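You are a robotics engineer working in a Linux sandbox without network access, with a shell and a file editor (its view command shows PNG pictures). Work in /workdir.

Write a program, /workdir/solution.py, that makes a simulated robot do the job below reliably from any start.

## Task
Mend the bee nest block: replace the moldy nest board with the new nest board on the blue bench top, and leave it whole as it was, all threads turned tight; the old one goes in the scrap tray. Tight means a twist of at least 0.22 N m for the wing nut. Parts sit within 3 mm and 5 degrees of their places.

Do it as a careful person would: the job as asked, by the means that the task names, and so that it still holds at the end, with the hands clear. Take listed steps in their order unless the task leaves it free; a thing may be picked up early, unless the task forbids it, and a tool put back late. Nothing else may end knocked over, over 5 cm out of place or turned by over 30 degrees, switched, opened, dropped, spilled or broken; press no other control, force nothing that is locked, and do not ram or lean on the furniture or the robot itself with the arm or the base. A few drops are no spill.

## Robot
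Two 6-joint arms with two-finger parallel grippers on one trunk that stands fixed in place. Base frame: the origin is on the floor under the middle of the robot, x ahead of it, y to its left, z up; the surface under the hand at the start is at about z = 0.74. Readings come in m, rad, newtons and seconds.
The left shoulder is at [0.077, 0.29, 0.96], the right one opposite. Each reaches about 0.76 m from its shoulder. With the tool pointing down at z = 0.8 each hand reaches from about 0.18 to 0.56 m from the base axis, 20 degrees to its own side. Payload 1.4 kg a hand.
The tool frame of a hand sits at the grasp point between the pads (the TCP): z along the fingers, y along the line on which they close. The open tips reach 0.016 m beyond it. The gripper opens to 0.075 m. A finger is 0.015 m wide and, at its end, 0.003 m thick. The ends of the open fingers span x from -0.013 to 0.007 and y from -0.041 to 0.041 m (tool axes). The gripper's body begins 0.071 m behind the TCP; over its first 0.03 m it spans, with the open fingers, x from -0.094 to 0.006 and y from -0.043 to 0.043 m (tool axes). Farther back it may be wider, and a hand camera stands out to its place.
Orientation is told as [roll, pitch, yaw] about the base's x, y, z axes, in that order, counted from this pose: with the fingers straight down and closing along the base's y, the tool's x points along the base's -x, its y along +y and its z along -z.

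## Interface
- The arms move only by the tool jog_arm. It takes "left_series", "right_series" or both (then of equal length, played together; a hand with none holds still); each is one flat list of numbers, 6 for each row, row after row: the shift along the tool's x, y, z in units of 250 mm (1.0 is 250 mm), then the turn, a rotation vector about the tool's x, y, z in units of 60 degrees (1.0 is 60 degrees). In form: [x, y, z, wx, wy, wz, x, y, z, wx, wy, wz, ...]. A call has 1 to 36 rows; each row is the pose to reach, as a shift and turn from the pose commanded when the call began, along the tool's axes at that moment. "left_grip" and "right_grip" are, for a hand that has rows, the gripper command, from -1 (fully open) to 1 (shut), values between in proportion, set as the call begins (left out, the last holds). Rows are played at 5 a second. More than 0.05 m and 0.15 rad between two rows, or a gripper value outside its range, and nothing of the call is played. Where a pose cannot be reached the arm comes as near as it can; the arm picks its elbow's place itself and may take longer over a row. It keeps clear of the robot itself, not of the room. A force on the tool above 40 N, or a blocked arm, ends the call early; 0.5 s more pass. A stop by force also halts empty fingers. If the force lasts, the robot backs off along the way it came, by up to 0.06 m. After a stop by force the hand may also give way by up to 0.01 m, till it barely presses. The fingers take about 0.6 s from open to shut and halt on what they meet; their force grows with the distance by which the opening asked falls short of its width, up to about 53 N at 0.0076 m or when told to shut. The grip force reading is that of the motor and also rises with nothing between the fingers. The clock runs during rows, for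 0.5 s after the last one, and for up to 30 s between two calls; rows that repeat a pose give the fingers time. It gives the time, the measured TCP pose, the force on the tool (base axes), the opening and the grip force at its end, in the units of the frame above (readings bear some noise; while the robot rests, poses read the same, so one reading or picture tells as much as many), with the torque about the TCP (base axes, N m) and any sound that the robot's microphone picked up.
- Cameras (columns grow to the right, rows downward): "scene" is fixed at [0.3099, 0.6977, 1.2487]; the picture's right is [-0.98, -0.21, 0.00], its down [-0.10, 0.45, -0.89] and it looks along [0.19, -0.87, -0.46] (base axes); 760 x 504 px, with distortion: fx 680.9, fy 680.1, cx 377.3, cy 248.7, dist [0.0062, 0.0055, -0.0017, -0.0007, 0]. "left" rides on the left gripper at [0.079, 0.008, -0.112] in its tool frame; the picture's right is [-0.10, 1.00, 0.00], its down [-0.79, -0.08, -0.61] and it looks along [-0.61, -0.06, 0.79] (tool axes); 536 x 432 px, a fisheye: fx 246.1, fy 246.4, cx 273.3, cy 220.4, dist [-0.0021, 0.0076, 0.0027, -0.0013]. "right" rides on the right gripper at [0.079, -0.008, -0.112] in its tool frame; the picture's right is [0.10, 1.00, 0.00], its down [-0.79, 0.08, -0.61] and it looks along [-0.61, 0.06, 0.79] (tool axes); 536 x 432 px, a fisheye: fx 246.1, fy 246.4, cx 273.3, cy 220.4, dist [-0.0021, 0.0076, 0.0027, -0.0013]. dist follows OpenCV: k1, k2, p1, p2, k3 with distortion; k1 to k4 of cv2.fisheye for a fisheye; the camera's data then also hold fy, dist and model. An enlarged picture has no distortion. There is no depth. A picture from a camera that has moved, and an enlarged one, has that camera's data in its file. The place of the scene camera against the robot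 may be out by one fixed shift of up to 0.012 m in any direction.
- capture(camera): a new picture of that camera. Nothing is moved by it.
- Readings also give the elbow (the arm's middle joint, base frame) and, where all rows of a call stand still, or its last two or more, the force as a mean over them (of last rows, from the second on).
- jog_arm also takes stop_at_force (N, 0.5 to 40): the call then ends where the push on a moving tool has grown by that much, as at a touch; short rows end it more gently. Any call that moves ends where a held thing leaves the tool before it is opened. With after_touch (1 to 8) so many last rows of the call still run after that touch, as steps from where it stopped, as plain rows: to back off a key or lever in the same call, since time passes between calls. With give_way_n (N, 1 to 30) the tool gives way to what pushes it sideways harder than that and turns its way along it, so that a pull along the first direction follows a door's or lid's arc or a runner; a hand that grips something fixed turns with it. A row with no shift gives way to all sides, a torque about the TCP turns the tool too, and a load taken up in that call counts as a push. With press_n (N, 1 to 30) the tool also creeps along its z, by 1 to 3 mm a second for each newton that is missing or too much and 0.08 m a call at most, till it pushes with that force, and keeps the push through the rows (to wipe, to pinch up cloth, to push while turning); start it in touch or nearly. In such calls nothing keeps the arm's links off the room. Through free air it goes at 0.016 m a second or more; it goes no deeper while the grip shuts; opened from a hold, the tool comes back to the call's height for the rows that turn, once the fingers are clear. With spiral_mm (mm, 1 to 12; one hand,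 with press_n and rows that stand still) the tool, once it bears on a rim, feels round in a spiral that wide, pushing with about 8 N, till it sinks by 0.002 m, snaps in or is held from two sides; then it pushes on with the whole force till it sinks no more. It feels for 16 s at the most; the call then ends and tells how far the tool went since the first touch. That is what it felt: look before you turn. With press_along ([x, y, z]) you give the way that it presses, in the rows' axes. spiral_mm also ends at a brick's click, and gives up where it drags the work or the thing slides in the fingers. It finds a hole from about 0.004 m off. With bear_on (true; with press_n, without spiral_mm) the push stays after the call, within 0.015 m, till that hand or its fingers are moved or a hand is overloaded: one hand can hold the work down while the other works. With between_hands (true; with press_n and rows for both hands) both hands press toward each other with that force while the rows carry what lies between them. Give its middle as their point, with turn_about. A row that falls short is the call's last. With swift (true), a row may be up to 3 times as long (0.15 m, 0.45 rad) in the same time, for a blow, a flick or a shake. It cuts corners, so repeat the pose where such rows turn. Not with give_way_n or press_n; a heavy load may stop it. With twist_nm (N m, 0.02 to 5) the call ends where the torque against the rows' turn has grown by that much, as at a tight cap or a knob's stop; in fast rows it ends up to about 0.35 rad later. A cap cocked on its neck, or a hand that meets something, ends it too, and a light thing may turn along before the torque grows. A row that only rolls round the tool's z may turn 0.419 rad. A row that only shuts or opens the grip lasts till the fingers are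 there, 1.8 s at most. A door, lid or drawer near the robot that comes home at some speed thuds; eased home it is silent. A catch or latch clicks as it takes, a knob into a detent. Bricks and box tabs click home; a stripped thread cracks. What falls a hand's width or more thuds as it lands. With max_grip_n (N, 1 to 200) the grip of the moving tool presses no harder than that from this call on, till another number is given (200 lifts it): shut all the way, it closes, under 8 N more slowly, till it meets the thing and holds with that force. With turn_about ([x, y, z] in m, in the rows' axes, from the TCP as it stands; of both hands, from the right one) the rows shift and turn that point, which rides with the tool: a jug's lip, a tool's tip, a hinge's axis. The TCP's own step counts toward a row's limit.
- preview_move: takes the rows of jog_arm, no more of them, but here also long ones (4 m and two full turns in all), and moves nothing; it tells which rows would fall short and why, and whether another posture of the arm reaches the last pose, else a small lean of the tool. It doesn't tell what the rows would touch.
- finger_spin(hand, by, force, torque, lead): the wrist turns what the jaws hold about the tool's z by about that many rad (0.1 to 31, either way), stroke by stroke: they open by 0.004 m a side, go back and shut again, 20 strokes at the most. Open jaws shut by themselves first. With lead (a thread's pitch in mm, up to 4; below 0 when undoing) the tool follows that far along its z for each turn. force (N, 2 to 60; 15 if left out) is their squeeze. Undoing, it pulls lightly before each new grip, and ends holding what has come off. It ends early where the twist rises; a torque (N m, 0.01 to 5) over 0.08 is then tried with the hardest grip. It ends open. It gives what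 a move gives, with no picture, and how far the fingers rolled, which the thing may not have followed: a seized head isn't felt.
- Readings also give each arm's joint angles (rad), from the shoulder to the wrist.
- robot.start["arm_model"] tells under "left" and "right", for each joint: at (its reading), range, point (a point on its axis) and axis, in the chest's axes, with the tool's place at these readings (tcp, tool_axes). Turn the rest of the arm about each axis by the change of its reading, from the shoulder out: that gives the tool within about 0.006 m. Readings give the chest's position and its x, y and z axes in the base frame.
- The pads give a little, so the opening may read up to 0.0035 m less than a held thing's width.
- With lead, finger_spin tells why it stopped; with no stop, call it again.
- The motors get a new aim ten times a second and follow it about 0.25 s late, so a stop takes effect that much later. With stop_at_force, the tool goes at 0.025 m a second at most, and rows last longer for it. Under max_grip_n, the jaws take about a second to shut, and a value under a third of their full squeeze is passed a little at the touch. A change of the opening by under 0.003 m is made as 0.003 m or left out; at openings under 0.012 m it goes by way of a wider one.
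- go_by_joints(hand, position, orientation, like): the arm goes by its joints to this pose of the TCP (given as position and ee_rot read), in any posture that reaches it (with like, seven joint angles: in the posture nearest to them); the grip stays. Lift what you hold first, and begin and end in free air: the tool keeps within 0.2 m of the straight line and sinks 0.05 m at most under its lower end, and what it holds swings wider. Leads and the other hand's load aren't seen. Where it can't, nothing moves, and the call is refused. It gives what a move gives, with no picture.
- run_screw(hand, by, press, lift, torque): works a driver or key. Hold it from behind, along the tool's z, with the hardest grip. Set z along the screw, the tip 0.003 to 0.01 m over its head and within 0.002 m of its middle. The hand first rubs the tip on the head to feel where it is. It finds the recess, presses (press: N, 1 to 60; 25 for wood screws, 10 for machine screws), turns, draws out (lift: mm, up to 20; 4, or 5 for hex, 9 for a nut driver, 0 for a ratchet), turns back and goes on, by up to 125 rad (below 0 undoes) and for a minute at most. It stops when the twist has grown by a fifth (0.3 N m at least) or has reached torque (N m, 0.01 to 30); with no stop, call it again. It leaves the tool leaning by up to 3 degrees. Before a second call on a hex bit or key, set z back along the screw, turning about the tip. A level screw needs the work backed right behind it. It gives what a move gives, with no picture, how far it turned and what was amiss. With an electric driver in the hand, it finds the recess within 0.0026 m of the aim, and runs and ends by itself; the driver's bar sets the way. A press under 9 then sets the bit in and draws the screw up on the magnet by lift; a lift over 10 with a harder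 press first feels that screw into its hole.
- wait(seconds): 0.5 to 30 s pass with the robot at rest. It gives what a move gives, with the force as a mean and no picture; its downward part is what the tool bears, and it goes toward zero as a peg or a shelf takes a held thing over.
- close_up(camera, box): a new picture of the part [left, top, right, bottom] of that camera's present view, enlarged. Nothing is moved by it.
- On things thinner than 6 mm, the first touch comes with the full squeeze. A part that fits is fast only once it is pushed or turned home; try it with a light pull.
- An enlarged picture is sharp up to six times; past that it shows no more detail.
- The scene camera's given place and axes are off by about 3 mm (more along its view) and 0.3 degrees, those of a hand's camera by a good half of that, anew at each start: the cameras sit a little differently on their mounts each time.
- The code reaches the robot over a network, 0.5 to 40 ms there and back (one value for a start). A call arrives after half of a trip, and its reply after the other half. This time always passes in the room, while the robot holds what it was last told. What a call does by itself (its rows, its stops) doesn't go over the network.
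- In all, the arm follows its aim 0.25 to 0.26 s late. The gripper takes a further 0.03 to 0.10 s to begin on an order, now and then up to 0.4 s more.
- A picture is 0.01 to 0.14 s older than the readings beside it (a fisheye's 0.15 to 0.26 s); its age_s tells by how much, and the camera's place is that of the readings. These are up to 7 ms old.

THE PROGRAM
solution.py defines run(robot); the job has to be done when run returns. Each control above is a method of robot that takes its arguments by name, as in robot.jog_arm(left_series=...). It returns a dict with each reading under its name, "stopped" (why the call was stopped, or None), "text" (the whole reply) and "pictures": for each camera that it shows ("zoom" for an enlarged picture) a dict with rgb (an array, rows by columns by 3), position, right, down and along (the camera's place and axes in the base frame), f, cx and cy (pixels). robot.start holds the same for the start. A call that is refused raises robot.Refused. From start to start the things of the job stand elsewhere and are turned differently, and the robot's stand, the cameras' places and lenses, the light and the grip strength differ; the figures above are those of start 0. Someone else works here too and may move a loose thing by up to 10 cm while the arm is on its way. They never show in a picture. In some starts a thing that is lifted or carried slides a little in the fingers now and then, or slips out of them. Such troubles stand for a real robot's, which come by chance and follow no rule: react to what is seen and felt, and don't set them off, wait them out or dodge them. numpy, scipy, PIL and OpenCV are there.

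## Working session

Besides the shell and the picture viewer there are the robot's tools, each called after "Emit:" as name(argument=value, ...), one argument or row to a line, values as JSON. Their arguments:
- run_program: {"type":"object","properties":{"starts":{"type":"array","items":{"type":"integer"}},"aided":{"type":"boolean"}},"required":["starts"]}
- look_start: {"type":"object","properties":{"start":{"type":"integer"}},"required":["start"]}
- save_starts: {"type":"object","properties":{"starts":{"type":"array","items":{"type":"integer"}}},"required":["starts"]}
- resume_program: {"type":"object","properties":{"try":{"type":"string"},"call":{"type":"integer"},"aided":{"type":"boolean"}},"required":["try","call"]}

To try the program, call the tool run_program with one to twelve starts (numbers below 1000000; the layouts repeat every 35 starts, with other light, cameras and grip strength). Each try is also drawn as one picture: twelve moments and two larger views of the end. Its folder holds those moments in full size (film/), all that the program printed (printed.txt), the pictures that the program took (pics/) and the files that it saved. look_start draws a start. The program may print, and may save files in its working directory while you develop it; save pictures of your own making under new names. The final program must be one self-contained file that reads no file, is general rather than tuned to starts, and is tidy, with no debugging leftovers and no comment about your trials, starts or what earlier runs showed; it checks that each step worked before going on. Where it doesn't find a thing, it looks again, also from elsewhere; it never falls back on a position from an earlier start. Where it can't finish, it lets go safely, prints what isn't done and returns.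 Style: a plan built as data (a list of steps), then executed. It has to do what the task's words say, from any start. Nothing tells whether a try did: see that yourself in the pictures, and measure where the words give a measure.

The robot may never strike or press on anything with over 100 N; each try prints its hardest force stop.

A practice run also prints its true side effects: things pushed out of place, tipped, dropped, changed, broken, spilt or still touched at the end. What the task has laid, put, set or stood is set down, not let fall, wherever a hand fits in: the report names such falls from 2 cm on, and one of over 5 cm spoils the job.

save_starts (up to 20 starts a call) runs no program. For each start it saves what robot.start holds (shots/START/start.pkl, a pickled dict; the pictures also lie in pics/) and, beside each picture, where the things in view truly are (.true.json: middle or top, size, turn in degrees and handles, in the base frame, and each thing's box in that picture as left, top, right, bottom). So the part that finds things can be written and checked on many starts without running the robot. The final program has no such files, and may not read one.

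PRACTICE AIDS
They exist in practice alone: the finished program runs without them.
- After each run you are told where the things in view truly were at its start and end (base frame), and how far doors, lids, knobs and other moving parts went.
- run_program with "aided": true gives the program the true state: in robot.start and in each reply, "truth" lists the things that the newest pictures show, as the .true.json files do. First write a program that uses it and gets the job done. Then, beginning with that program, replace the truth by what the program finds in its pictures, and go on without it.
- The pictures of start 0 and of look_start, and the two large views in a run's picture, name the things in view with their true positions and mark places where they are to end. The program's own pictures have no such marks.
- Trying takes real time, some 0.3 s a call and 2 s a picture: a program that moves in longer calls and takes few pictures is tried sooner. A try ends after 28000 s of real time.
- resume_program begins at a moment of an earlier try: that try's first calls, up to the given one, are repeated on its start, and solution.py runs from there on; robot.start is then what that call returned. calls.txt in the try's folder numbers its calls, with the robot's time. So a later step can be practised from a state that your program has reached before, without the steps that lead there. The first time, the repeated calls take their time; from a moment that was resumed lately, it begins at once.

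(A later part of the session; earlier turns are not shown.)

```bash
cd /workdir; cat dev/src/f_scene.py dev/src/g_plan.py
```

```text
# ---------------------------------------------------------------- the things, and looking at them

QUALITY = {"foot": 0.35, "board": 0.42, "roof": 0.4, "tray": 0.4, "nut": 0.35}
WIDE = np.array([10 * MM, 10 * MM, 8 * MM, 0.04, 0.04, 0.08])


class Place:
    """Where on the bench something stands: x, y and yaw, as entries of the belief."""

    def __init__(self, belief, T):
        self.belief = belief
        self.index = belief.add([*T[:2, 3], yaw_of(T)], np.zeros(3))

    def pose(self, entries=None):
        x, y, yaw = self.belief.mean[self.index] if entries is None else entries
        return level(x, y, BENCH_Z, yaw)

    def loosen(self, doubt):
        self.belief.loosen(self.index, [doubt, doubt, 10 * doubt])


class Thing:
    """A thing at an offset from its base, which is a place or the arm that holds it.

    `seat` is its pose in the whole block; `missing` tells that it is not where it was last known to be.
    """

    def __init__(self, name, kind, seat=None):
        self.name, self.kind, self.size, self.seat = name, kind, SIZES[kind], seat
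        self.base, self.offset, self.missing = None, np.eye(4), True

    def pose(self):
        return self.base.pose() @ self.offset

    def corners(self):
        return carry(self.pose(), box(self.size))

    def attach(self, base, offset):
        self.base, self.offset, self.missing = base, offset, False


class Scene:
    """The things of the job, and what the hands' cameras tell of them."""

    def __init__(self, robot):
        self.belief = Belief()
        self.arms = [Arm(robot, side, self.belief) for side in ("left", "right")]
        self.foot = Thing("the block", "foot", np.eye(4))
        self.layers = [Thing(f"nest board {k + 1}", "board", level(0, 0, FOOT[2] + k * BOARD[2], 0))
                       for k in range(BOARD_COUNT)]
        self.layers.append(Thing("the roof", "roof", level(0, 0, SEAT - ROOF[2], 0)))
        self.nuts = [Thing(f"wing nut {k + 1}", "nut", level(x, 0, SEAT, 90 * DEG))
                     for k, x in enumerate((ROD_X, -ROD_X))]
        self.new, self.tray = Thing("the new nest board", "board"), Thing("the scrap tray", "tray")
        self.things = [self.foot, *self.layers, *self.nuts, self.new, self.tray]
        self.map = None

    @property
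    def block(self):
        return self.foot.base

    def known(self):
        return [thing for thing in self.things if not thing.missing]

    def stack(self):
        """The layers that are on the rods, from the bottom up."""
        layers = [thing for thing in self.known() if thing.base is self.block and thing.kind in ("board", "roof")]
        return sorted(layers, key=lambda layer: layer.offset[2, 3])

    def put(self, thing, T):
        """Note that a thing stands by itself at a pose."""
        thing.attach(Place(self.belief, T), level(0, 0, T[2, 3] - BENCH_Z, 0))

    def fit(self, arm, thing, T, spread, picture=None, turns=(0,)):
        """A thing's pose in the camera's frame, from about T; None if the picture does not show it there."""
        members, shape, size = [thing], SHAPES[thing.kind], thing.size
        if thing is self.foot:
            stack = self.stack() if self.block else self.layers
            members, size = [thing, *stack], np.append(FOOT[:2], ROD_TOP)
            shape += cuboid(BOARD * [1, 1, len(stack) - 1]).at(pose((0, 0, FOOT[2])))
            shape += SHAPES[stack[-1].kind].at(stack[-1].seat)
        others = [BULK[other.kind].at(other.pose()) for other in self.known() if other not in members]
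        cover = total(others).blank(0.4 * MM) + hand_shape(arm.opening).at(arm.pose()).blank(0.8 * MM)
        picture = picture or arm.photo(carry(T, box(size + [2 * spread[0], 2 * spread[1], 0])))
        guesses = [turned(T, turn) for turn in turns]
        fits = [fit_shape(picture, shape + cover.at(inv(G)), [inv(arm.camera()) @ G], spread) for G in guesses]
        best = max(filter(None, fits), key=lambda fit: fit.quality, default=None)
        return best if best and best.quality > QUALITY[thing.kind] else None

    def learn(self, arm, thing, fit):
        """Correct a standing thing's place, and the arm's errors, by a fit; False if the two disagree."""
        floor = np.array([0.3, 0.3, 5, 100, 100, 30]) * MM if thing.kind == "nut" else six(0.25 * MM, 0.001)
        seen = inv(fit.pose)
        if np.cos(yaw_of(arm.camera() @ fit.pose) - yaw_of(thing.pose())) < 0:
            seen = level(0, 0, 0, np.pi) @ seen
        return self.belief.update(
            np.append(arm.errors, thing.base.index),
            lambda x: as_six(seen @ inv(arm.camera(x[:-3])) @ thing.base.pose(x[-3:]) @ thing.offset),
            2 * fit.covariance + np.diag(floor ** 2))

    def locate(self, arm, thing, doubt, picture=None):
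        """Look for a standing thing near its known place, from which it may have moved by `doubt`."""
        thing.base.loosen(doubt)
        index, expected = np.append(arm.errors, thing.base.index), inv(thing.pose()) @ arm.camera()
        _, _, covariance = self.belief.linearise(
            index, lambda x: as_six(expected @ inv(arm.camera(x[:-3])) @ thing.base.pose(x[-3:]) @ thing.offset),
            self.belief.mean[index])
        spread = np.minimum(np.sqrt(np.diag(covariance)) + six(0.6 * MM, 0.002), WIDE)
        if thing.kind == "nut":
            spread[5] = 0.25
        fit = self.fit(arm, thing, thing.pose(), spread, picture)
        return fit is not None and self.learn(arm, thing, fit)

    def look(self, arm, thing, doubt=1 * MM, picture=None):
        if not (self.locate(arm, thing, doubt, picture) or self.locate(arm, thing, 6 * MM)):
            thing.missing = True
            raise Trouble(f"{thing.name} is not where it was")

    def spot(self, arm, thing, view):
        """Look for a standing thing all over a view."""
        top = (self.stack() if self.block else self.layers)[-1] if thing is self.foot else thing
        height = top.size[2] + (top.seat[2, 3] if thing is self.foot else 0)
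        for T in view.candidates(top.kind, height, 4):
            taken = [other for other in self.known() if other.kind != "tray" and other.base is not thing.base]
            if any(gap_to_box(T[None, :3, 3], other.pose(), other.size) < 20 * MM for other in taken):
                continue
            fit = self.fit(arm, thing, T, WIDE)
            if fit is None:
                continue
            if thing.base is None or (thing.missing and thing is not self.foot):
                self.put(thing, T)
                thing.base.loosen(50 * MM)
            if not self.learn(arm, thing, fit):
                thing.base.loosen(50 * MM)
                if not self.learn(arm, thing, fit):
                    continue
            thing.missing = False
            return True
        return False

    def gauge_held(self, part, picture=None):
        """Measure how a part sits in the fingers."""
        arm = part.base
        if abs(arm.opening - part.size[1]) > 5 * MM:
            part.missing = True
            raise Trouble(f"{part.name} is not in the fingers")
        close = np.array([2.5 * MM, 0.6 * MM, 2 * MM, 0.012, 0.04, 0.15 if part.kind == "nut" else 0.01])
        fit = (self.fit(arm, part, part.pose(), close, picture)
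               or self.fit(arm, part, part.pose(), close * [4, 1, 3, 1, 5, 2]))
        if fit is None:
            raise Trouble(f"cannot make out {part.name} in the fingers")
        part.offset = inv(arm.pose()) @ arm.camera() @ fit.pose

    def gauge_nut(self, arm, nut, search=False):
        """Measure the block, and the turn and the height of a nut on its rod."""
        picture = arm.photo(carry(nut.pose(), corners((-0.04, -0.04, -0.005), (0.04, 0.04, 0.02))))
        self.look(arm, self.foot, picture=picture)
        spread = np.array([0.5 * MM, 0.5 * MM, 1.5 * MM, 0.003, 0.003, 0.15])
        fit = None if search else self.fit(arm, nut, nut.pose(), spread, picture)
        if fit is None or fit.quality < 0.5:
            fit = self.fit(arm, nut, nut.pose(), spread, picture, np.arange(0, 180, 20) * DEG)
        if fit is None:
            raise Trouble(f"cannot make out {nut.name} on its rod")
        found = inv(self.block.pose()) @ arm.camera() @ fit.pose
        nut.offset = level(nut.seat[0, 3], 0, found[2, 3], yaw_of(found))

    def shades(self, arm):
        """How bright the side of each nest board in the block is."""
        picture = arm.photo(carry(self.block.pose(), box(np.append(ROOF[:2], SEAT))))
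        side = np.sign((inv(self.block.pose()) @ arm.camera())[1, 3])
        face = lattice(np.linspace(-0.06, 0.06, 30), [side * BOARD[1] / 2], np.linspace(4, 11, 4) * MM).reshape(-1, 3)
        pixels = [picture.project(carry(inv(arm.camera()) @ board.pose(), face)) for board in self.layers[:-1]]
        return np.median(tones(picture.colours(np.array(pixels))).sum(2), axis=1)

    def clearance(self, points, ignore=None):
        """How far points are from all that stands on the bench, but for what stands at one place."""
        gaps = [np.full(points.shape[:-1], 1.0) if self.map is None else self.map.gap(points)]
        gaps += [np.linalg.norm(points[..., :2] - arm.chain.points[0, :2], axis=-1) - 0.07 for arm in self.arms]
        for thing in self.known():
            if isinstance(thing.base, Place) and thing.base is not ignore:
                gaps.append(gap_to_box(points, thing.pose(), thing.size))
                if thing is self.foot:
                    gaps.append(gap_to_box(points, thing.pose(), np.array([2 * ROD_X + 8 * MM, 20 * MM, ROD_TOP])))
        return np.min(gaps, 0)


# ---------------------------------------------------------------- choosing grasps, places and paths

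PINCH = 12 * MM
PINCH_HEIGHT = 8 * MM
SWEEP = 98 * DEG


def hand_over(T, lean=0.0, back=0.0):
    """The tool's pose with the fingers pinching at T, `back` of it toward the camera, and leaning that way."""
    return T @ pose((-back, 0, 0), (0, -lean, 0)) @ pose(turn=TOOL_DOWN) @ pose((0, 0, -PINCH))


def grasps_of(kind):
    """Poses of the tool in a part's frame, what each costs, and which let the camera see the rods' foot."""
    if kind == "nut":
        ways = lattice([0, np.pi], np.array([6, 10, 14, 20]) * DEG, [0]).reshape(-1, 3)
    else:
        ways = lattice([0, np.pi], np.array([0, 8, 16, 24]) * DEG, np.array([0, 15, 30, 42]) * MM).reshape(-1, 3)
    _, lean, back = ways.T
    tools = np.array([hand_over(level(0, 0, PINCH_HEIGHT, flip), *way) for flip, *way in ways])
    costs = 0.6 * np.abs(lean - 9 * DEG) + (kind != "nut") * 5 * np.abs(back - 18 * MM)
    return tools, costs, (kind == "nut") | (back >= 0.1 * lean - 14 * MM) & (back >= 0.17 * (lean - 8 * DEG))


def footprint(size):
    return lattice(np.linspace(-0.5, 0.5, 7), np.linspace(-0.5, 0.5, 4), [0]).reshape(-1, 3) * size


class Planner(Scene):
    """A merit of 1 means ample reach and room, one of 0 that there is none left."""

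    def headroom(self, T, place):
        """How far a part or the fingertips rise from a pose to be clear of the place where it is."""
        return np.maximum(BENCH_Z + ROD_TOP + 16 * MM - T[..., 2, 3], 45 * MM) if place is self.block else 40 * MM

    def merit(self, poses, grasps, place=None):
        """The merit of holding a part, for each arm, grasp and pose; `place` is what it rests on."""
        above = poses.copy()
        above[:, 2, 3] += self.headroom(poses, place)
        tools = np.array([poses, above])[:, None] @ grasps[:, None]
        reach = np.array([arm.slack(tools).min(0) for arm in self.arms]) / 0.15
        hand = hand_points(FULL_OPENING)
        gap, worth = np.full(reach.shape[1:], -1.0), (reach > 0).any(0)
        points = carry(tools[0][worth], hand)
        over_bench = points[..., 2] - BENCH_Z + np.where(hand[:, 2] > -20 * MM, 15 * MM, -5 * MM)
        gap[worth] = np.minimum(self.clearance(points, place), over_bench).min(-1)
        return np.minimum(reach, gap / (15 * MM)).clip(-1, 1)

    def ways_to_hold(self, part, threading=False):
        """The grasps of a part where it is now, with the merit and the cost of each for each arm."""
        if part.base in self.arms:
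            return inv(part.offset)[None], np.where([[arm is part.base] for arm in self.arms], 1.0, -9.0), np.zeros(1)
        grasps, costs, sighted = grasps_of(part.kind)
        merit = self.merit(part.pose()[None], grasps, part.base)[..., 0]
        keep = (merit > 0).any(0) & (sighted | (not threading))
        return grasps[keep], merit[:, keep], costs[keep]

    def best_transfer(self, part, targets, place, arms=None):
        """The merit, arm, grasp and target of the best way to take a part to one of the targets."""
        grasps, at_source, costs = self.ways_to_hold(part, place is self.block)
        if not len(grasps):
            return -1, None, None, None
        merit = np.minimum(at_source[..., None], self.merit(targets, grasps, place))
        merit[[arm not in (arms or self.arms) for arm in self.arms]] = -9
        a, g, t = np.unravel_index((merit - costs[:, None] - 0.002 * np.arange(len(targets))).argmax(), merit.shape)
        return merit[a, g, t], self.arms[a], grasps[g], targets[t]

    def free_spots(self, part, near, margin):
        """Poses on the bare bench with a margin round the part, the nearest ones first."""
        cells = GRID[::5, ::5][self.map.room[::5, ::5] > part.size[1] / 2 + margin / 2]
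        spots = np.array([level(*cell, yaw) for cell in cells for yaw in np.arange(0, 180, 20) * DEG])
        spots = spots[on_grid(self.map.room, carry(spots, footprint(part.size))).min(1) > margin / 2]
        place = part.base if isinstance(part.base, Place) and part.base is not self.block else None
        spots = spots[self.clearance(carry(spots, footprint(part.size) + [0, 0, 8 * MM]), place).min(1) > margin]
        return spots[np.argsort(np.linalg.norm(spots[:, :2, 3] - near[:2, 3], axis=1), kind="stable")]

    def best_spot(self, part, onward=None, place=None, arms=None):
        """Like best_transfer, to a free spot from which the part can go on to one of the `onward` poses."""
        grasps, at_source, costs = self.ways_to_hold(part)
        best = (-1, None, None, None)
        if onward is not None:
            later, later_costs, sighted = grasps_of(part.kind)
            at_end = self.merit(onward, later, place).max(2) - 9 * (~sighted & (place is self.block))
            at_end[[arm not in (arms or self.arms) for arm in self.arms]] = -9
        for margin, worth in ((32 * MM, 1.0), (20 * MM, 0.6)) if len(grasps) else ():
            spots = self.free_spots(part, part.pose(), margin)
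            for first in range(0, len(spots), 60):
                some = spots[first:first + 60]
                score = np.minimum(at_source[..., None], self.merit(some, grasps)) - costs[:, None]
                if onward is not None and score.max() > best[0]:
                    back = np.minimum(at_end[..., None], self.merit(some, later)) - later_costs[:, None]
                    score = np.minimum(score, back.max((0, 1))) + 0.05 * score
                a, g, t = np.unravel_index(score.argmax(), score.shape)
                value = min(score[a, g, t], worth) - 0.5 * np.linalg.norm(some[t, :2, 3] - part.pose()[:2, 3])
                if value > best[0] and score[a, g, t] > -0.1:
                    best = (value, self.arms[a], grasps[g], some[t])
                if best[0] > min(worth, at_source.max()) - 0.5 * np.linalg.norm(some[-1, :2, 3] - part.pose()[:2, 3]) - 0.1:
                    break
        if best[1] is None:
            raise Trouble(f"there is no free spot within reach for {part.name}")
        return best

    def best_wrench(self, rod):
        """The merit, arm, grasp and middle heading for turning a nut that sits at this pose."""
        grasps, costs, _ = (ways[:4] for ways in grasps_of("nut"))
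        choices = []
        for arm in self.arms:
            middle = arm.chain.bearing(rod)
            poses = np.array([level(*rod[:3, 3] + [0, 0, rise], middle + turn)
                              for turn in np.linspace(-SWEEP, SWEEP, 7) for rise in (0, 30 * MM)])
            merits = (arm.slack(poses @ grasps[:, None]).min(1) / 0.15).clip(-1, 1.5)
            choices += [(merit - cost, arm, grasp, middle) for merit, cost, grasp in zip(merits, costs, grasps)]
        return max(choices, key=lambda choice: choice[0])

    def work_merit(self, T):
        """How well the arms could work on the block if it stood at a pose."""
        nuts = min(self.best_wrench(T @ nut.seat)[0] for nut in self.nuts)
        if nuts < 0:
            return nuts
        grasps, costs, sighted = grasps_of("board")
        seats = np.array([T @ self.new.seat, turned(T @ self.new.seat, np.pi)])[:1]
        boards = self.merit(seats, grasps, self.block)[..., 0] - costs
        return min(nuts, boards[:, sighted].max() + 0.1, boards.max(1).min() + 0.5)

    def best_work_pose(self):
        """The pose nearest to the block's own, with a free way to it, at which it is well within reach."""
        here = self.block.pose()
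        shifts = lattice(np.arange(-14, 5), np.arange(-10, 11), [0]).reshape(-1, 3) * 10 * MM
        best = (self.work_merit(here), here)
        for shift in shifts[np.argsort(np.linalg.norm(shifts, axis=1), kind="stable")][1:]:
            if best[0] > 0.8:
                break
            way = np.array([pose(shift * share) @ here for share in (0.5, 1)])
            points = carry(way, footprint(FOOT) + [0, 0, 8 * MM])
            if on_grid(self.map.room, points).min() > 8 * MM and self.clearance(points, self.block).min() > 22 * MM:
                best = max(best, (self.work_merit(way[1]) - 0.001, way[1]), key=lambda choice: choice[0])
        return best[1]

    def aloft(self, arm, T, height):
        """The posture at or above a height over a pose, drawn in toward the shoulder as far as need be."""
        T = raised(T, max(height - T[2, 3], 0))
        inward = unit((arm.chain.points[0] - T[:3, 3]) * [1, 1, 0])
        poses = np.array([pose(inward * step) @ T for step in np.arange(20) * 10 * MM])
        return arm.chain.inverse(poses[(arm.slack(poses) > 0.03).argmax()])

    def best_trail(self, arm, goal):
        """Postures that lead to a pose, as low as is clear of everything."""
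        start, end = arm.joints(), arm.chain.inverse(goal)
        if arm.slack(goal) < -0.08:
            raise Trouble(f"the {arm.side} arm cannot reach there")
        points = hand_points(arm.opening)
        for thing in self.known():
            if thing.base is arm:
                points = np.vstack([points, carry(thing.offset, footprint(thing.size))])
        best = (-np.inf, None)
        for height in (None, 0.81, 0.85, 0.89, 0.92, 0.95, 0.98):
            stops = [start, *(self.aloft(arm, T, height) for T in (arm.pose(), goal) if height), end]
            if np.isnan(stops).any():
                continue
            trail = np.vstack([np.linspace(a, b, 25) for a, b in zip(stops, stops[1:])])
            tools = arm.chain.forward(trail)
            swept = carry(tools, points)
            gap = np.minimum(self.clearance(swept), swept[..., 2] - BENCH_Z).min(1)
            gone = np.append(0, np.cumsum(strides(tools)))
            wanted = np.minimum(gap[0] + 0.15 * gone, gap[-1] + 0.15 * (gone[-1] - gone)).clip(None, 25 * MM)
            best = max(best, ((gap - wanted).min(), trail), key=lambda choice: choice[0])
            if best[0] > -3 * MM:
                break
        return best[1]
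```

```bash
cd /workdir; cat dev/lib.py dev/mk.py dev/x1.py dev/c2.py dev/plot.py
```

```text
import glob,os,pickle,json,time
_d=os.path.dirname(os.path.abspath(__file__))
for _f in sorted(glob.glob(_d+'/src/*.py')): exec(compile(open(_f).read(),_f,'exec'),globals())
np.set_printoptions(precision=2,suppress=True,linewidth=200)
R0=np.diag([-1.,1,-1])
def toolpose(r,h): return pose(r[h+'_position'],Rotation.from_euler('xyz',r[h+'_ee_rot']).as_matrix()@R0)
def tpose(t,along=90): return level(t['centre'][0],t['centre'][1],t['foot_top_z'][0],(t['yaw']+along)*DEG)
def draw(pic,shape=None,T=None,fit=None,k=2,crop=True,size=None):
    im=cv2.resize(pic.rgb.clip(0,255).astype('u1')[...,::-1],None,fx=k,fy=k,interpolation=cv2.INTER_CUBIC).copy(); U=[]
    def dots(u,cols):
        for p,c in zip(u,cols): cv2.circle(im,tuple(int(v) for v in ((p+.5)*k-.5)*16),16,c,-1,cv2.LINE_AA,4)
        U.append(u)
    if T is not None:
        try: u=Edges(pic,shape,T).pixels; dots(u,[(255,255,0)]*len(u))
        except Trouble: pass
    for f in ([] if fit is None else fit if isinstance(fit,list) else [fit]):
        if f is not None: dots(f.edges.pixels,[(0,255,0) if h>.4 else (255,0,255) for h in f.hits])
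    if crop and U:
        u=np.vstack(U)*k; c=(u.min(0)+u.max(0))/2; r=(u.max(0)-u.min(0)).max()/2+15
        im=cv2.getRectSubPix(im,(int(2*r),int(2*r)),tuple(map(float,c.round())))
    return im
def sheet(ims,cols,H=450,labels=None):
    ims=[cv2.resize(i,(int(i.shape[1]*H/i.shape[0]),H),interpolation=cv2.INTER_AREA if i.shape[0]>H else cv2.INTER_CUBIC) for i in ims]
    for i,l in zip(ims,labels or []): cv2.putText(i,str(l),(3,16),0,0.5,(0,255,255),1,cv2.LINE_AA)
    rows=[np.hstack(ims[i:i+cols]) for i in range(0,len(ims),cols)]; W=max(r.shape[1] for r in rows)
    cv2.imwrite('/workdir/dev/v.png',np.vstack([np.pad(r,((0,0),(0,W-r.shape[1]),(0,0))) for r in rows]))
def loadpic(f):
    d=json.load(open(f[:-4]+'.json')); d['rgb']=cv2.imread(f)[...,::-1].copy()
    for k in('dist',): 
        if k in d: d[k]=np.array(d[k])
    return Picture(d)
def truths(s):
    T={}
    for c in ['scene','left','right']:
        for t in json.load(open(f'/workdir/shots/{s}/pics/000_{c}.true.json'))['things']:
            if 'centre' in t: T[(t['name'],tuple(t['centre']))]=t
    return list(T.values())
def layout(s):
    T=truths(s%35); g=lambda t:level(*t['centre'][:2],BENCH_Z,(t['yaw']+90)*DEG)
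    return dict(foot=[g(t) for t in T if t['name']=='nest block foot'][0],board=[g(t) for t in T if t['name']=='nest board' and t['centre'][2]<.75][0],tray=[g(t) for t in T if t['name']=='scrap tray'][0])
#!/usr/bin/env python3
# mk.py [extra files...] -> solution.py
import glob,sys
s=''.join(open(f).read() for f in sorted(glob.glob('/workdir/dev/src/*.py')))
for f in sys.argv[1:]: s+='\n'+open(f).read()
compile(s,'solution.py','exec'); open('/workdir/solution.py','w').write(s); print(len(s.splitlines()),'lines')
np.set_printoptions(precision=1,suppress=True,linewidth=200)
PINCH=np.array([0,0,0.012])
def hand_at(T,height,lean,tip=None):
    return T@pose((0,0,height),(0,-lean,0))@pose(turn=TOOL_DOWN)@pose(-PINCH)
def run(robot):
    import pickle
    B=Belief(); A=Arm(robot,'left',B); R=Arm(robot,'right',B)
    foot=[t for t in robot.start['truth'] if t['name']=='nest block foot'][0]
    blk=B.add([*foot['centre'][:2],60*DEG],[.02,.02,.1]); bp=lambda x=None:(lambda x:level(x[0],x[1],BENCH_Z,x[2]))(B.mean[blk] if x is None else x)
    S=SHAPES['foot']+cuboid(BOARD*[1,1,5]).at(pose((0,0,FOOT[2])))+cuboid(ROOF).at(pose((0,0,SEAT-ROOF[2])))+RODS
    def truth(tag):
        T=A.reply.get('truth',[]); n=[t for t in T if t['name']=='wing nut']; f=[t for t in T if t['name']=='nest block foot']
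        print('    TRUE',tag,[(t['centre'],t['yaw'],t['tilt']) for t in f+sorted(n,key=lambda t:-t['centre'][1])[:1]])
    def look(spread,pts=None):
        pic=A.photo(carry(bp(),box(np.array([.19,.1,.13])) if pts is None else pts))
        f=fit_shape(pic,S+hand_shape(A.opening).blank(MM).at(inv(bp())@A.tool()),[inv(A.camera())@bp()],spread)
        B.loosen(blk,[spread[0]/2,spread[1]/2,spread[5]/2]); old=B.mean[blk].copy()
        ok=B.update(np.r_[A.errors,blk],lambda x:as_six(inv(f.pose)@inv(A.camera(x))@bp(x[18:])),2*f.covariance+np.diag([.0003]*3+[.001]*3)**2,np.r_[np.full(6,.0013),np.zeros(15)],40)
        print('  look q %.2f n %d s %.0f'%(f.quality,len(f.hits),B.surprise),'moved',(B.mean[blk]-old)*1e3,'at',B.mean[blk]*[1e3,1e3,1/DEG])
        return pic,f
    R.anchor(); R.swing(hand_at(level(.2,-.42,1.0,-30*DEG),0,0))
    t=robot.wait(seconds=.5)['t']; A.anchor(); print('anchor',robot.wait(seconds=.5)['t']-t-.5)
    A.swing(hand_at(level(.3,.15,1.0,0),0,10*DEG),rest=2)
    pic=A.photo(carry(A.tool(),corners([-.03,-.06,-.04],[.008,.06,.016])),4)
    f=fit_shape(pic,fingertip_outline(1)+fingertip_outline(-1),[inv(A.told_mount)],[.002,.002,.002,.003,.003,.003])
    B.update(A.mount,lambda x:as_six(inv(f.pose)@inv(A.told_mount@nudge(x))),f.covariance+np.diag([.0003]*3+[.003]*3)**2,np.zeros(6),40); print('mount',f.quality,B.mean[A.mount]*1e3)
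    look([.01,.01,.008,.04,.04,.04])
    G=hand_at(bp(),SEAT+.06,8*DEG); A.swing(G,rest=2); look([.004,.004,.003,.02,.02,.02]); print('offs',B.mean[A.offsets]*1e3)
    rng=np.random.default_rng(0)
    for k in range(10):
        g=G@nudge(rng.normal(size=6)*np.repeat([.002,.006],3)*(4 if k%3==0 else 1)); A.line(g,rest=1); e1=as_six(inv(g)@A.tool())*1e3; A.settle(g,rest=1)
        print('move',e1,'%.1f'%(A.error(g)*1e3),'fr',A.friction*1e3,'sag',A.sag*1e3)
    # stiffness
    A.grip(0); G=hand_at(bp(),SEAT+.004,0); A.line(raised(G,.015),rest=1); A.line(raised(G,-.002),CREEP,free=False,rest=2)
    for F in (0,5,10,15,0):
        A.follow(A.chain.inverse([raised(G,-.002)]*2),rest=2,push=np.r_[0,0,-F,0,0,0],free=False)
        print('press',F,as_six(inv(G)@A.tool())*1e3,'F',A.force,'e',(A.command-A.motors)*1e3,'tau',(A.chain.jacobian(A.motors).T@np.r_[A.force,A.torque])*1e3)
    A.line(raised(G,.05),rest=2); A.grip(.06); look([.003,.003,.002,.01,.01,.02])
    # nut
    rod=pose((ROD_X,0,SEAT)); lean=10*DEG
    def nutgrip(head,rise):
        p=(bp()@rod)[:3,3]; return hand_at(level(p[0],p[1],p[2]+rise,head),.0075,lean)
    mid=A.chain.bearing(bp()@rod); a0=mid-90*DEG
    def sweep(h0,h1,r0,r1,pace,**o):
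        u=eased(abs(h1-h0)/pace); return A.follow(A.chain.inverse([nutgrip(h0+(h1-h0)*s,r0+(r1-r0)*s) for s in u]),**o)
    def seenut(head,rise):
        pic,f=look([.002,.002,.001,.005,.005,.02],carry(rod,corners([-.07,-.03,0],[.03,.03,.02])))
        N=f.pose@rod@level(0,0,rise,head-yaw_of(bp())); occ=(RODS.at(f.pose)+hand_shape(A.opening).at(inv(A.camera())@A.tool())).blank(.0005)
        g=fit_shape(pic,SHAPES['nut']+occ.at(inv(N)),[N],[.0003,.0003,.0015,.002,.002,.15]); e=as_six(inv(N)@g.pose)
        print('  nut q %.2f rise %.2f dyaw %.0f'%(g.quality,(rise+e[2])*1e3,e[5]/DEG)); return head+e[5],rise+e[2]
    w=a0-20*DEG+(yaw_of(bp())+np.pi/2-a0+20*DEG)%np.pi; rise=0
    A.swing(raised(nutgrip(w,0),.035),rest=2); seenut(w,0); A.line(nutgrip(w,0),rest=2)
    for k in range(16):
        seenut(w,rise); A.settle(nutgrip(w,rise)); A.grip(.009 if k else 0); wd=A.opening
        r1=rise+PITCH*(a0+np.pi-w)/2/np.pi
        ok=sweep(w,a0+np.pi,rise,r1+(.005 if k>8 else 0),.2,rest=1,free=False,twist_nm=.2 if k else .6); rise=r1
        up=(A.tool()[2,3]-nutgrip(0,rise)[2,3]); print(k,'w %.4f'%wd,'up %.1f'%(up*1e3),'err',as_six(inv(nutgrip(a0+np.pi,rise))@A.tool())*1e3,'F',A.force,'T',A.torque[2],A.stopped); truth('')
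        if k>8 and up>.0035: break
        A.grip(.06); w=a0; sweep(yaw_of(A.tool())%(2*np.pi)-np.pi if not ok else a0+np.pi,a0,rise,rise,.3,rest=2)
    w=a0+np.pi; A.grip(0); A.line(nutgrip(w,.022),CREEP,rest=2,free=False); truth('lifted'); print('lift',A.error(nutgrip(w,.022)))
    sweep(w,w+0.001,.022,.022,.2,rest=2)
    pic,f=look([.002,.002,.001,.005,.005,.02],carry(rod,corners([-.07,-.03,0],[.03,.03,.04])))
    H=inv(A.camera())@A.tool(); N=H@inv(hand_at(np.eye(4),.0075,lean))
    g=fit_shape(pic,SHAPES['nut']+hand_shape(A.opening).at(inv(N)@H),[N],[.002,.0005,.002,.03,.03,.15]); print('held q',g.quality,as_six(inv(N)@g.pose)*1e3,np.sqrt(np.diag(g.covariance))*1e3, 'vs rod',as_six(inv(f.pose@rod)@g.pose)*1e3)
    A.line(nutgrip(w,.002),CREEP,rest=2,free=False); print('down',(A.tool()[2,3]-nutgrip(0,0)[2,3])*1e3,A.force); truth('down'); rise=.006
    for k in range(16):
        if k: w_,r_=seenut(w,rise); A.settle(nutgrip(w,rise)); A.grip(.009)
        r1=rise-PITCH/2
        ok=sweep(w,a0,rise-(.003 if k<2 else 0),r1-(.003 if k<2 else 0),.2 if rise>.0012 else .06,rest=1,free=False,twist_nm=.1); rise=r1
        print(k,'w %.4f'%A.opening,'z %.1f'%((A.tool()[2,3]-nutgrip(0,0)[2,3])*1e3),'T',A.torque[2],A.reply['left_wrist_torque'],A.stopped); truth('')
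        if not ok: print(A.reply['text'][:300]); break
        A.grip(.06); sweep(a0,w,rise,rise,.3,rest=2)
    h=mid+wrap(yaw_of(A.tool())+np.pi-mid); A.grip(.06); A.line(nutgrip(h,0),rest=2); h,_=seenut(h,0)
    if h<a0+10*DEG: sweep(h,h+np.pi,0,0,.3,rest=2); h+=np.pi; seenut(h,0)
    A.settle(nutgrip(h,0)); A.grip(0); h0=h
    for k in range(22):
        A.follow(A.chain.inverse([nutgrip(h0-(k+s)*2*DEG,-.001) for s in(.5,1)]),rest=1,free=False,push=np.r_[0,0,-10,0,0,0])
        h=mid+wrap(yaw_of(A.tool())+np.pi-mid); print('tight',k,'%.1f'%((h0-h)/DEG),'T',A.torque[2],'F',A.force,'w',A.opening,'e',(A.command-A.motors)*1e3,A.stopped,[l for l in A.reply['text'].split('\n') if 'sound' in l or 'hear' in l]); truth('')
    A.grip(.06); A.line(raised(A.tool(),.04),rest=2); look([.004,.004,.002,.01,.01,.05])
import sys; sys.path.insert(0,'dev'); from lib import *
ims=[];lab=[]
for s in map(int,sys.argv[1:]):
    st=pickle.load(open(f'shots/{s}/start.pkl','rb')); Ly=layout(s); o=''
    for h in('left','right'):
        p=Picture(st['pictures'][h]); t=time.time(); V=View(p,p.told_pose,hand_shape(.075).blank(.002).at(toolpose(st,h)))
        for kind,key,z in(('roof','foot',SEAT),('board','board',.015),('tray','tray',.02)):
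            if (kind,h) in(('board','right'),('tray','left')): continue
            C=V.candidates(kind,z); d=[np.linalg.norm(c[:2,3]-Ly[key][:2,3]) for c in C]
            k=int(np.argmin(d)) if d else -1; o+=' %s%s %d/%d %2.0f %3.0f|'%(h[0],kind,k,len(C),d[k]*1e3 if d else -1,wrap(yaw_of(C[k])-yaw_of(Ly[key]),np.pi)/DEG if d else 0)
        rgb=p.colours(p.project(carry(inv(V.camera),GRID))).clip(0,255).astype('u1')[...,::-1].copy(); b=V.bare()
        rgb[b,1]=np.minimum(rgb[b,1]+50.,255); ims.append(rgb[::-1,::-1].copy()); lab.append(f'{s}{h[0]}')
    print(s,o)
sheet(ims[:24],4,285,lab)
import numpy as np,cv2
COL={'r':(0,0,220),'g':(0,150,0),'b':(220,0,0),'k':(0,0,0),'m':(200,0,200),'c':(180,180,0)}
def plot(series,W=320,H=300,title=''):
    im=np.full((H,W,3),255,'u1'); X=np.concatenate([s[0] for s in series]); Y=np.concatenate([s[1] for s in series])
    x0,x1,y0,y1=X.min(),X.max()+1e-9,Y.min(),Y.max()+1e-9
    f=lambda x,y:(int(30+(x-x0)/(x1-x0)*(W-40)),int(H-20-(y-y0)/(y1-y0)*(H-40)))
    def ticks(a,b):
        s=10**np.floor(np.log10((b-a)/3)); s*=[1,2,5][int(np.searchsorted([6,13],(b-a)/s))]; return np.arange(np.ceil(a/s),b/s)*s
    for t in ticks(x0,x1): cv2.line(im,f(t,y0),f(t,y1),(220,)*3); cv2.putText(im,'%g'%t,(f(t,y0)[0]-8,H-5),0,.35,(0,0,0))
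    for t in ticks(y0,y1): cv2.line(im,f(x0,t),f(x1,t),(220,)*3); cv2.putText(im,'%g'%t,(0,f(x0,t)[1]+3),0,.35,(0,0,0))
    for x,y,st in series:
        p=[f(a,b) for a,b in zip(x,y)]; c=COL[st[0]]
        if '-' in st: cv2.polylines(im,[np.array(p)],False,c,1,cv2.LINE_AA)
        for q in p:
            if '.' in st: cv2.circle(im,q,1,c,-1)
            if 'o' in st: cv2.circle(im,q,3,c,1)
            if 'x' in st: cv2.drawMarker(im,q,c,cv2.MARKER_TILTED_CROSS,6)
            if '+' in st: cv2.drawMarker(im,q,c,cv2.MARKER_CROSS,7)
    cv2.putText(im,title,(35,12),0,.4,(0,0,0)); return im
def save(rows): cv2.imwrite('/workdir/dev/v.png',np.vstack([np.hstack(r) for r in rows]))
```

View /workdir/start0/pics/000_scene.png

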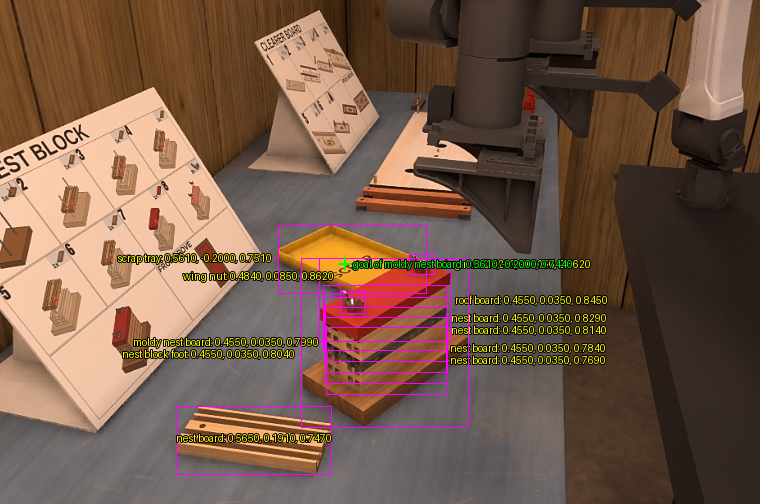

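```bash
cd /workdir; ls runs; cat shots/0/pics/000_scene.true.json | head -c 5000; echo; cat dev/x3.py | head -50; ls runs/014*; cat runs/014*/calls.txt | head -20
```

```text
002_start1
004_start12
005_start21
006_start21
007_start21
008_start21
009_start21
010_start1
010_start34
010_start8
010_start9
011_start1
011_start8
012_start1
012_start13
012_start8
013_start1
013_start13
013_start8
014_start1
{"time_s": 0.0, "things": [{"name": "nest board", "centre": [0.455, 0.035, 0.769], "size": [0.058, 0.15, 0.015], "yaw": -30.0, "tilt": 0, "foot_top_z": [0.762, 0.777], "box": [326, 327, 446, 394]}, {"name": "nest board", "centre": [0.455, 0.035, 0.784], "size": [0.058, 0.15, 0.015], "yaw": -30.0, "tilt": 0, "foot_top_z": [0.777, 0.792], "box": [325, 317, 446, 383]}, {"name": "nest board", "centre": [0.565, 0.191, 0.747], "size": [0.058, 0.15, 0.015], "yaw": -88.0, "tilt": 0, "foot_top_z": [0.74, 0.755], "box": [176, 406, 331, 474]}, {"name": "nest board", "centre": [0.455, 0.035, 0.814], "size": [0.058, 0.15, 0.015], "yaw": -30.0, "tilt": 0, "foot_top_z": [0.807, 0.822], "box": [324, 297, 447, 361]}, {"name": "nest board", "centre": [0.455, 0.035, 0.829], "size": [0.058, 0.15, 0.015], "yaw": -30.0, "tilt": 0, "foot_top_z": [0.822, 0.837], "box": [323, 285, 447, 350]}, {"name": "roof board", "centre": [0.455, 0.035, 0.845], "size": [0.058, 0.16, 0.016], "yaw": -30.0, "tilt": 0, "foot_top_z": [0.837, 0.853], "box": [319, 258, 451, 341]}, {"name": "wing nut", "centre": [0.426, -0.015, 0.862], "size": [0.034, 0.013, 0.019], "yaw": -30.0, "tilt": 0, "foot_top_z": [0.853, 0.872], "box": [409, 254, 433, 274]}, {"name": "wing nut", "centre": [0.484, 0.085, 0.862], "size": [0.034, 0.013, 0.019], "yaw": -30.0, "tilt": 0, "foot_top_z": [0.853, 0.872], "box": [340, 290, 364, 313]}, {"name":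 "moldy nest board", "centre": [0.455, 0.035, 0.799], "size": [0.058, 0.15, 0.015], "yaw": -30.0, "tilt": 0, "foot_top_z": [0.792, 0.807], "box": [325, 307, 447, 372]}, {"name": "scrap tray", "top": [0.561, -0.2, 0.744], "size": [0.119, 0.209], "yaw": -118.0}, {"name": "nest block foot", "centre": [0.455, 0.035, 0.804], "size": [0.1, 0.19, 0.129], "yaw": -30.0, "tilt": 0, "foot_top_z": [0.74, 0.869], "box": [301, 258, 468, 427]}, {"name": "escape cone", "centre": [0.32, -0.4, 0.766], "size": [0.036, 0.036, 0.052], "yaw": -90.0, "tilt": 0, "foot_top_z": [0.74, 0.792]}, {"name": "scrap tray", "centre": [0.561, -0.2, 0.751], "size": [0.125, 0.215, 0.022], "yaw": -118.0, "tilt": 0, "foot_top_z": [0.74, 0.762], "box": [278, 225, 426, 293]}, {"name": "escape cone", "centre": [0.32, -0.47, 0.766], "size": [0.036, 0.036, 0.052], "yaw": -90.0, "tilt": 0, "foot_top_z": [0.74, 0.792]}]}
def run(robot):
    import pickle
    B=Belief(); out=[]; arms=[Arm(robot,s,B) for s in('left','right')]
    def hand(T,lean): return T@pose(turn=(0,-lean,0))@pose(turn=TOOL_DOWN)
    def go(A,T): A.run_along(np.linspace(A.joints(),A.chain.inverse(T),20),FAST)
    go(arms[1],hand(level(.2,-.42,1.0,-30*DEG),0))
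    for A in arms:
        go(A,hand(level(.3,.17*A.sign,1.0,0),17*DEG)); print(A.find_fingers(),B.mean[A.mount].round(4))
        r=robot.capture(camera=A.side); out.append(dict(side=A.side,data=r['pictures'][A.side],truth=r['truth'],camera=A.camera(),tool=A.pose(),B=pickle.dumps(B.__dict__),motors=A.motors,lag=A.lag))
        go(A,hand(level(.2,.42*A.sign,1.0,A.sign*30*DEG),0))
    pickle.dump(out,open('log.pkl','wb'))
calls.txt
film
film.png
printed.txt
solution.py
1 0.8 s go_by_joints
2 4.3 s jog_arm
3 5.3 s wait
4 6.1 s go_by_joints
5 7.1 s wait
6 9.0 s jog_arm
7 9.1 s close_up
8 9.1 s close_up
9 11.6 s jog_arm
10 11.7 s close_up
11 13.1 s jog_arm
12 14.4 s jog_arm
13 15.8 s jog_arm
14 17.1 s jog_arm
15 18.5 s jog_arm
16 19.8 s jog_arm
17 21.1 s jog_arm
18 22.5 s jog_arm
19 23.8 s jog_arm
20 25.2 s jog_arm
```

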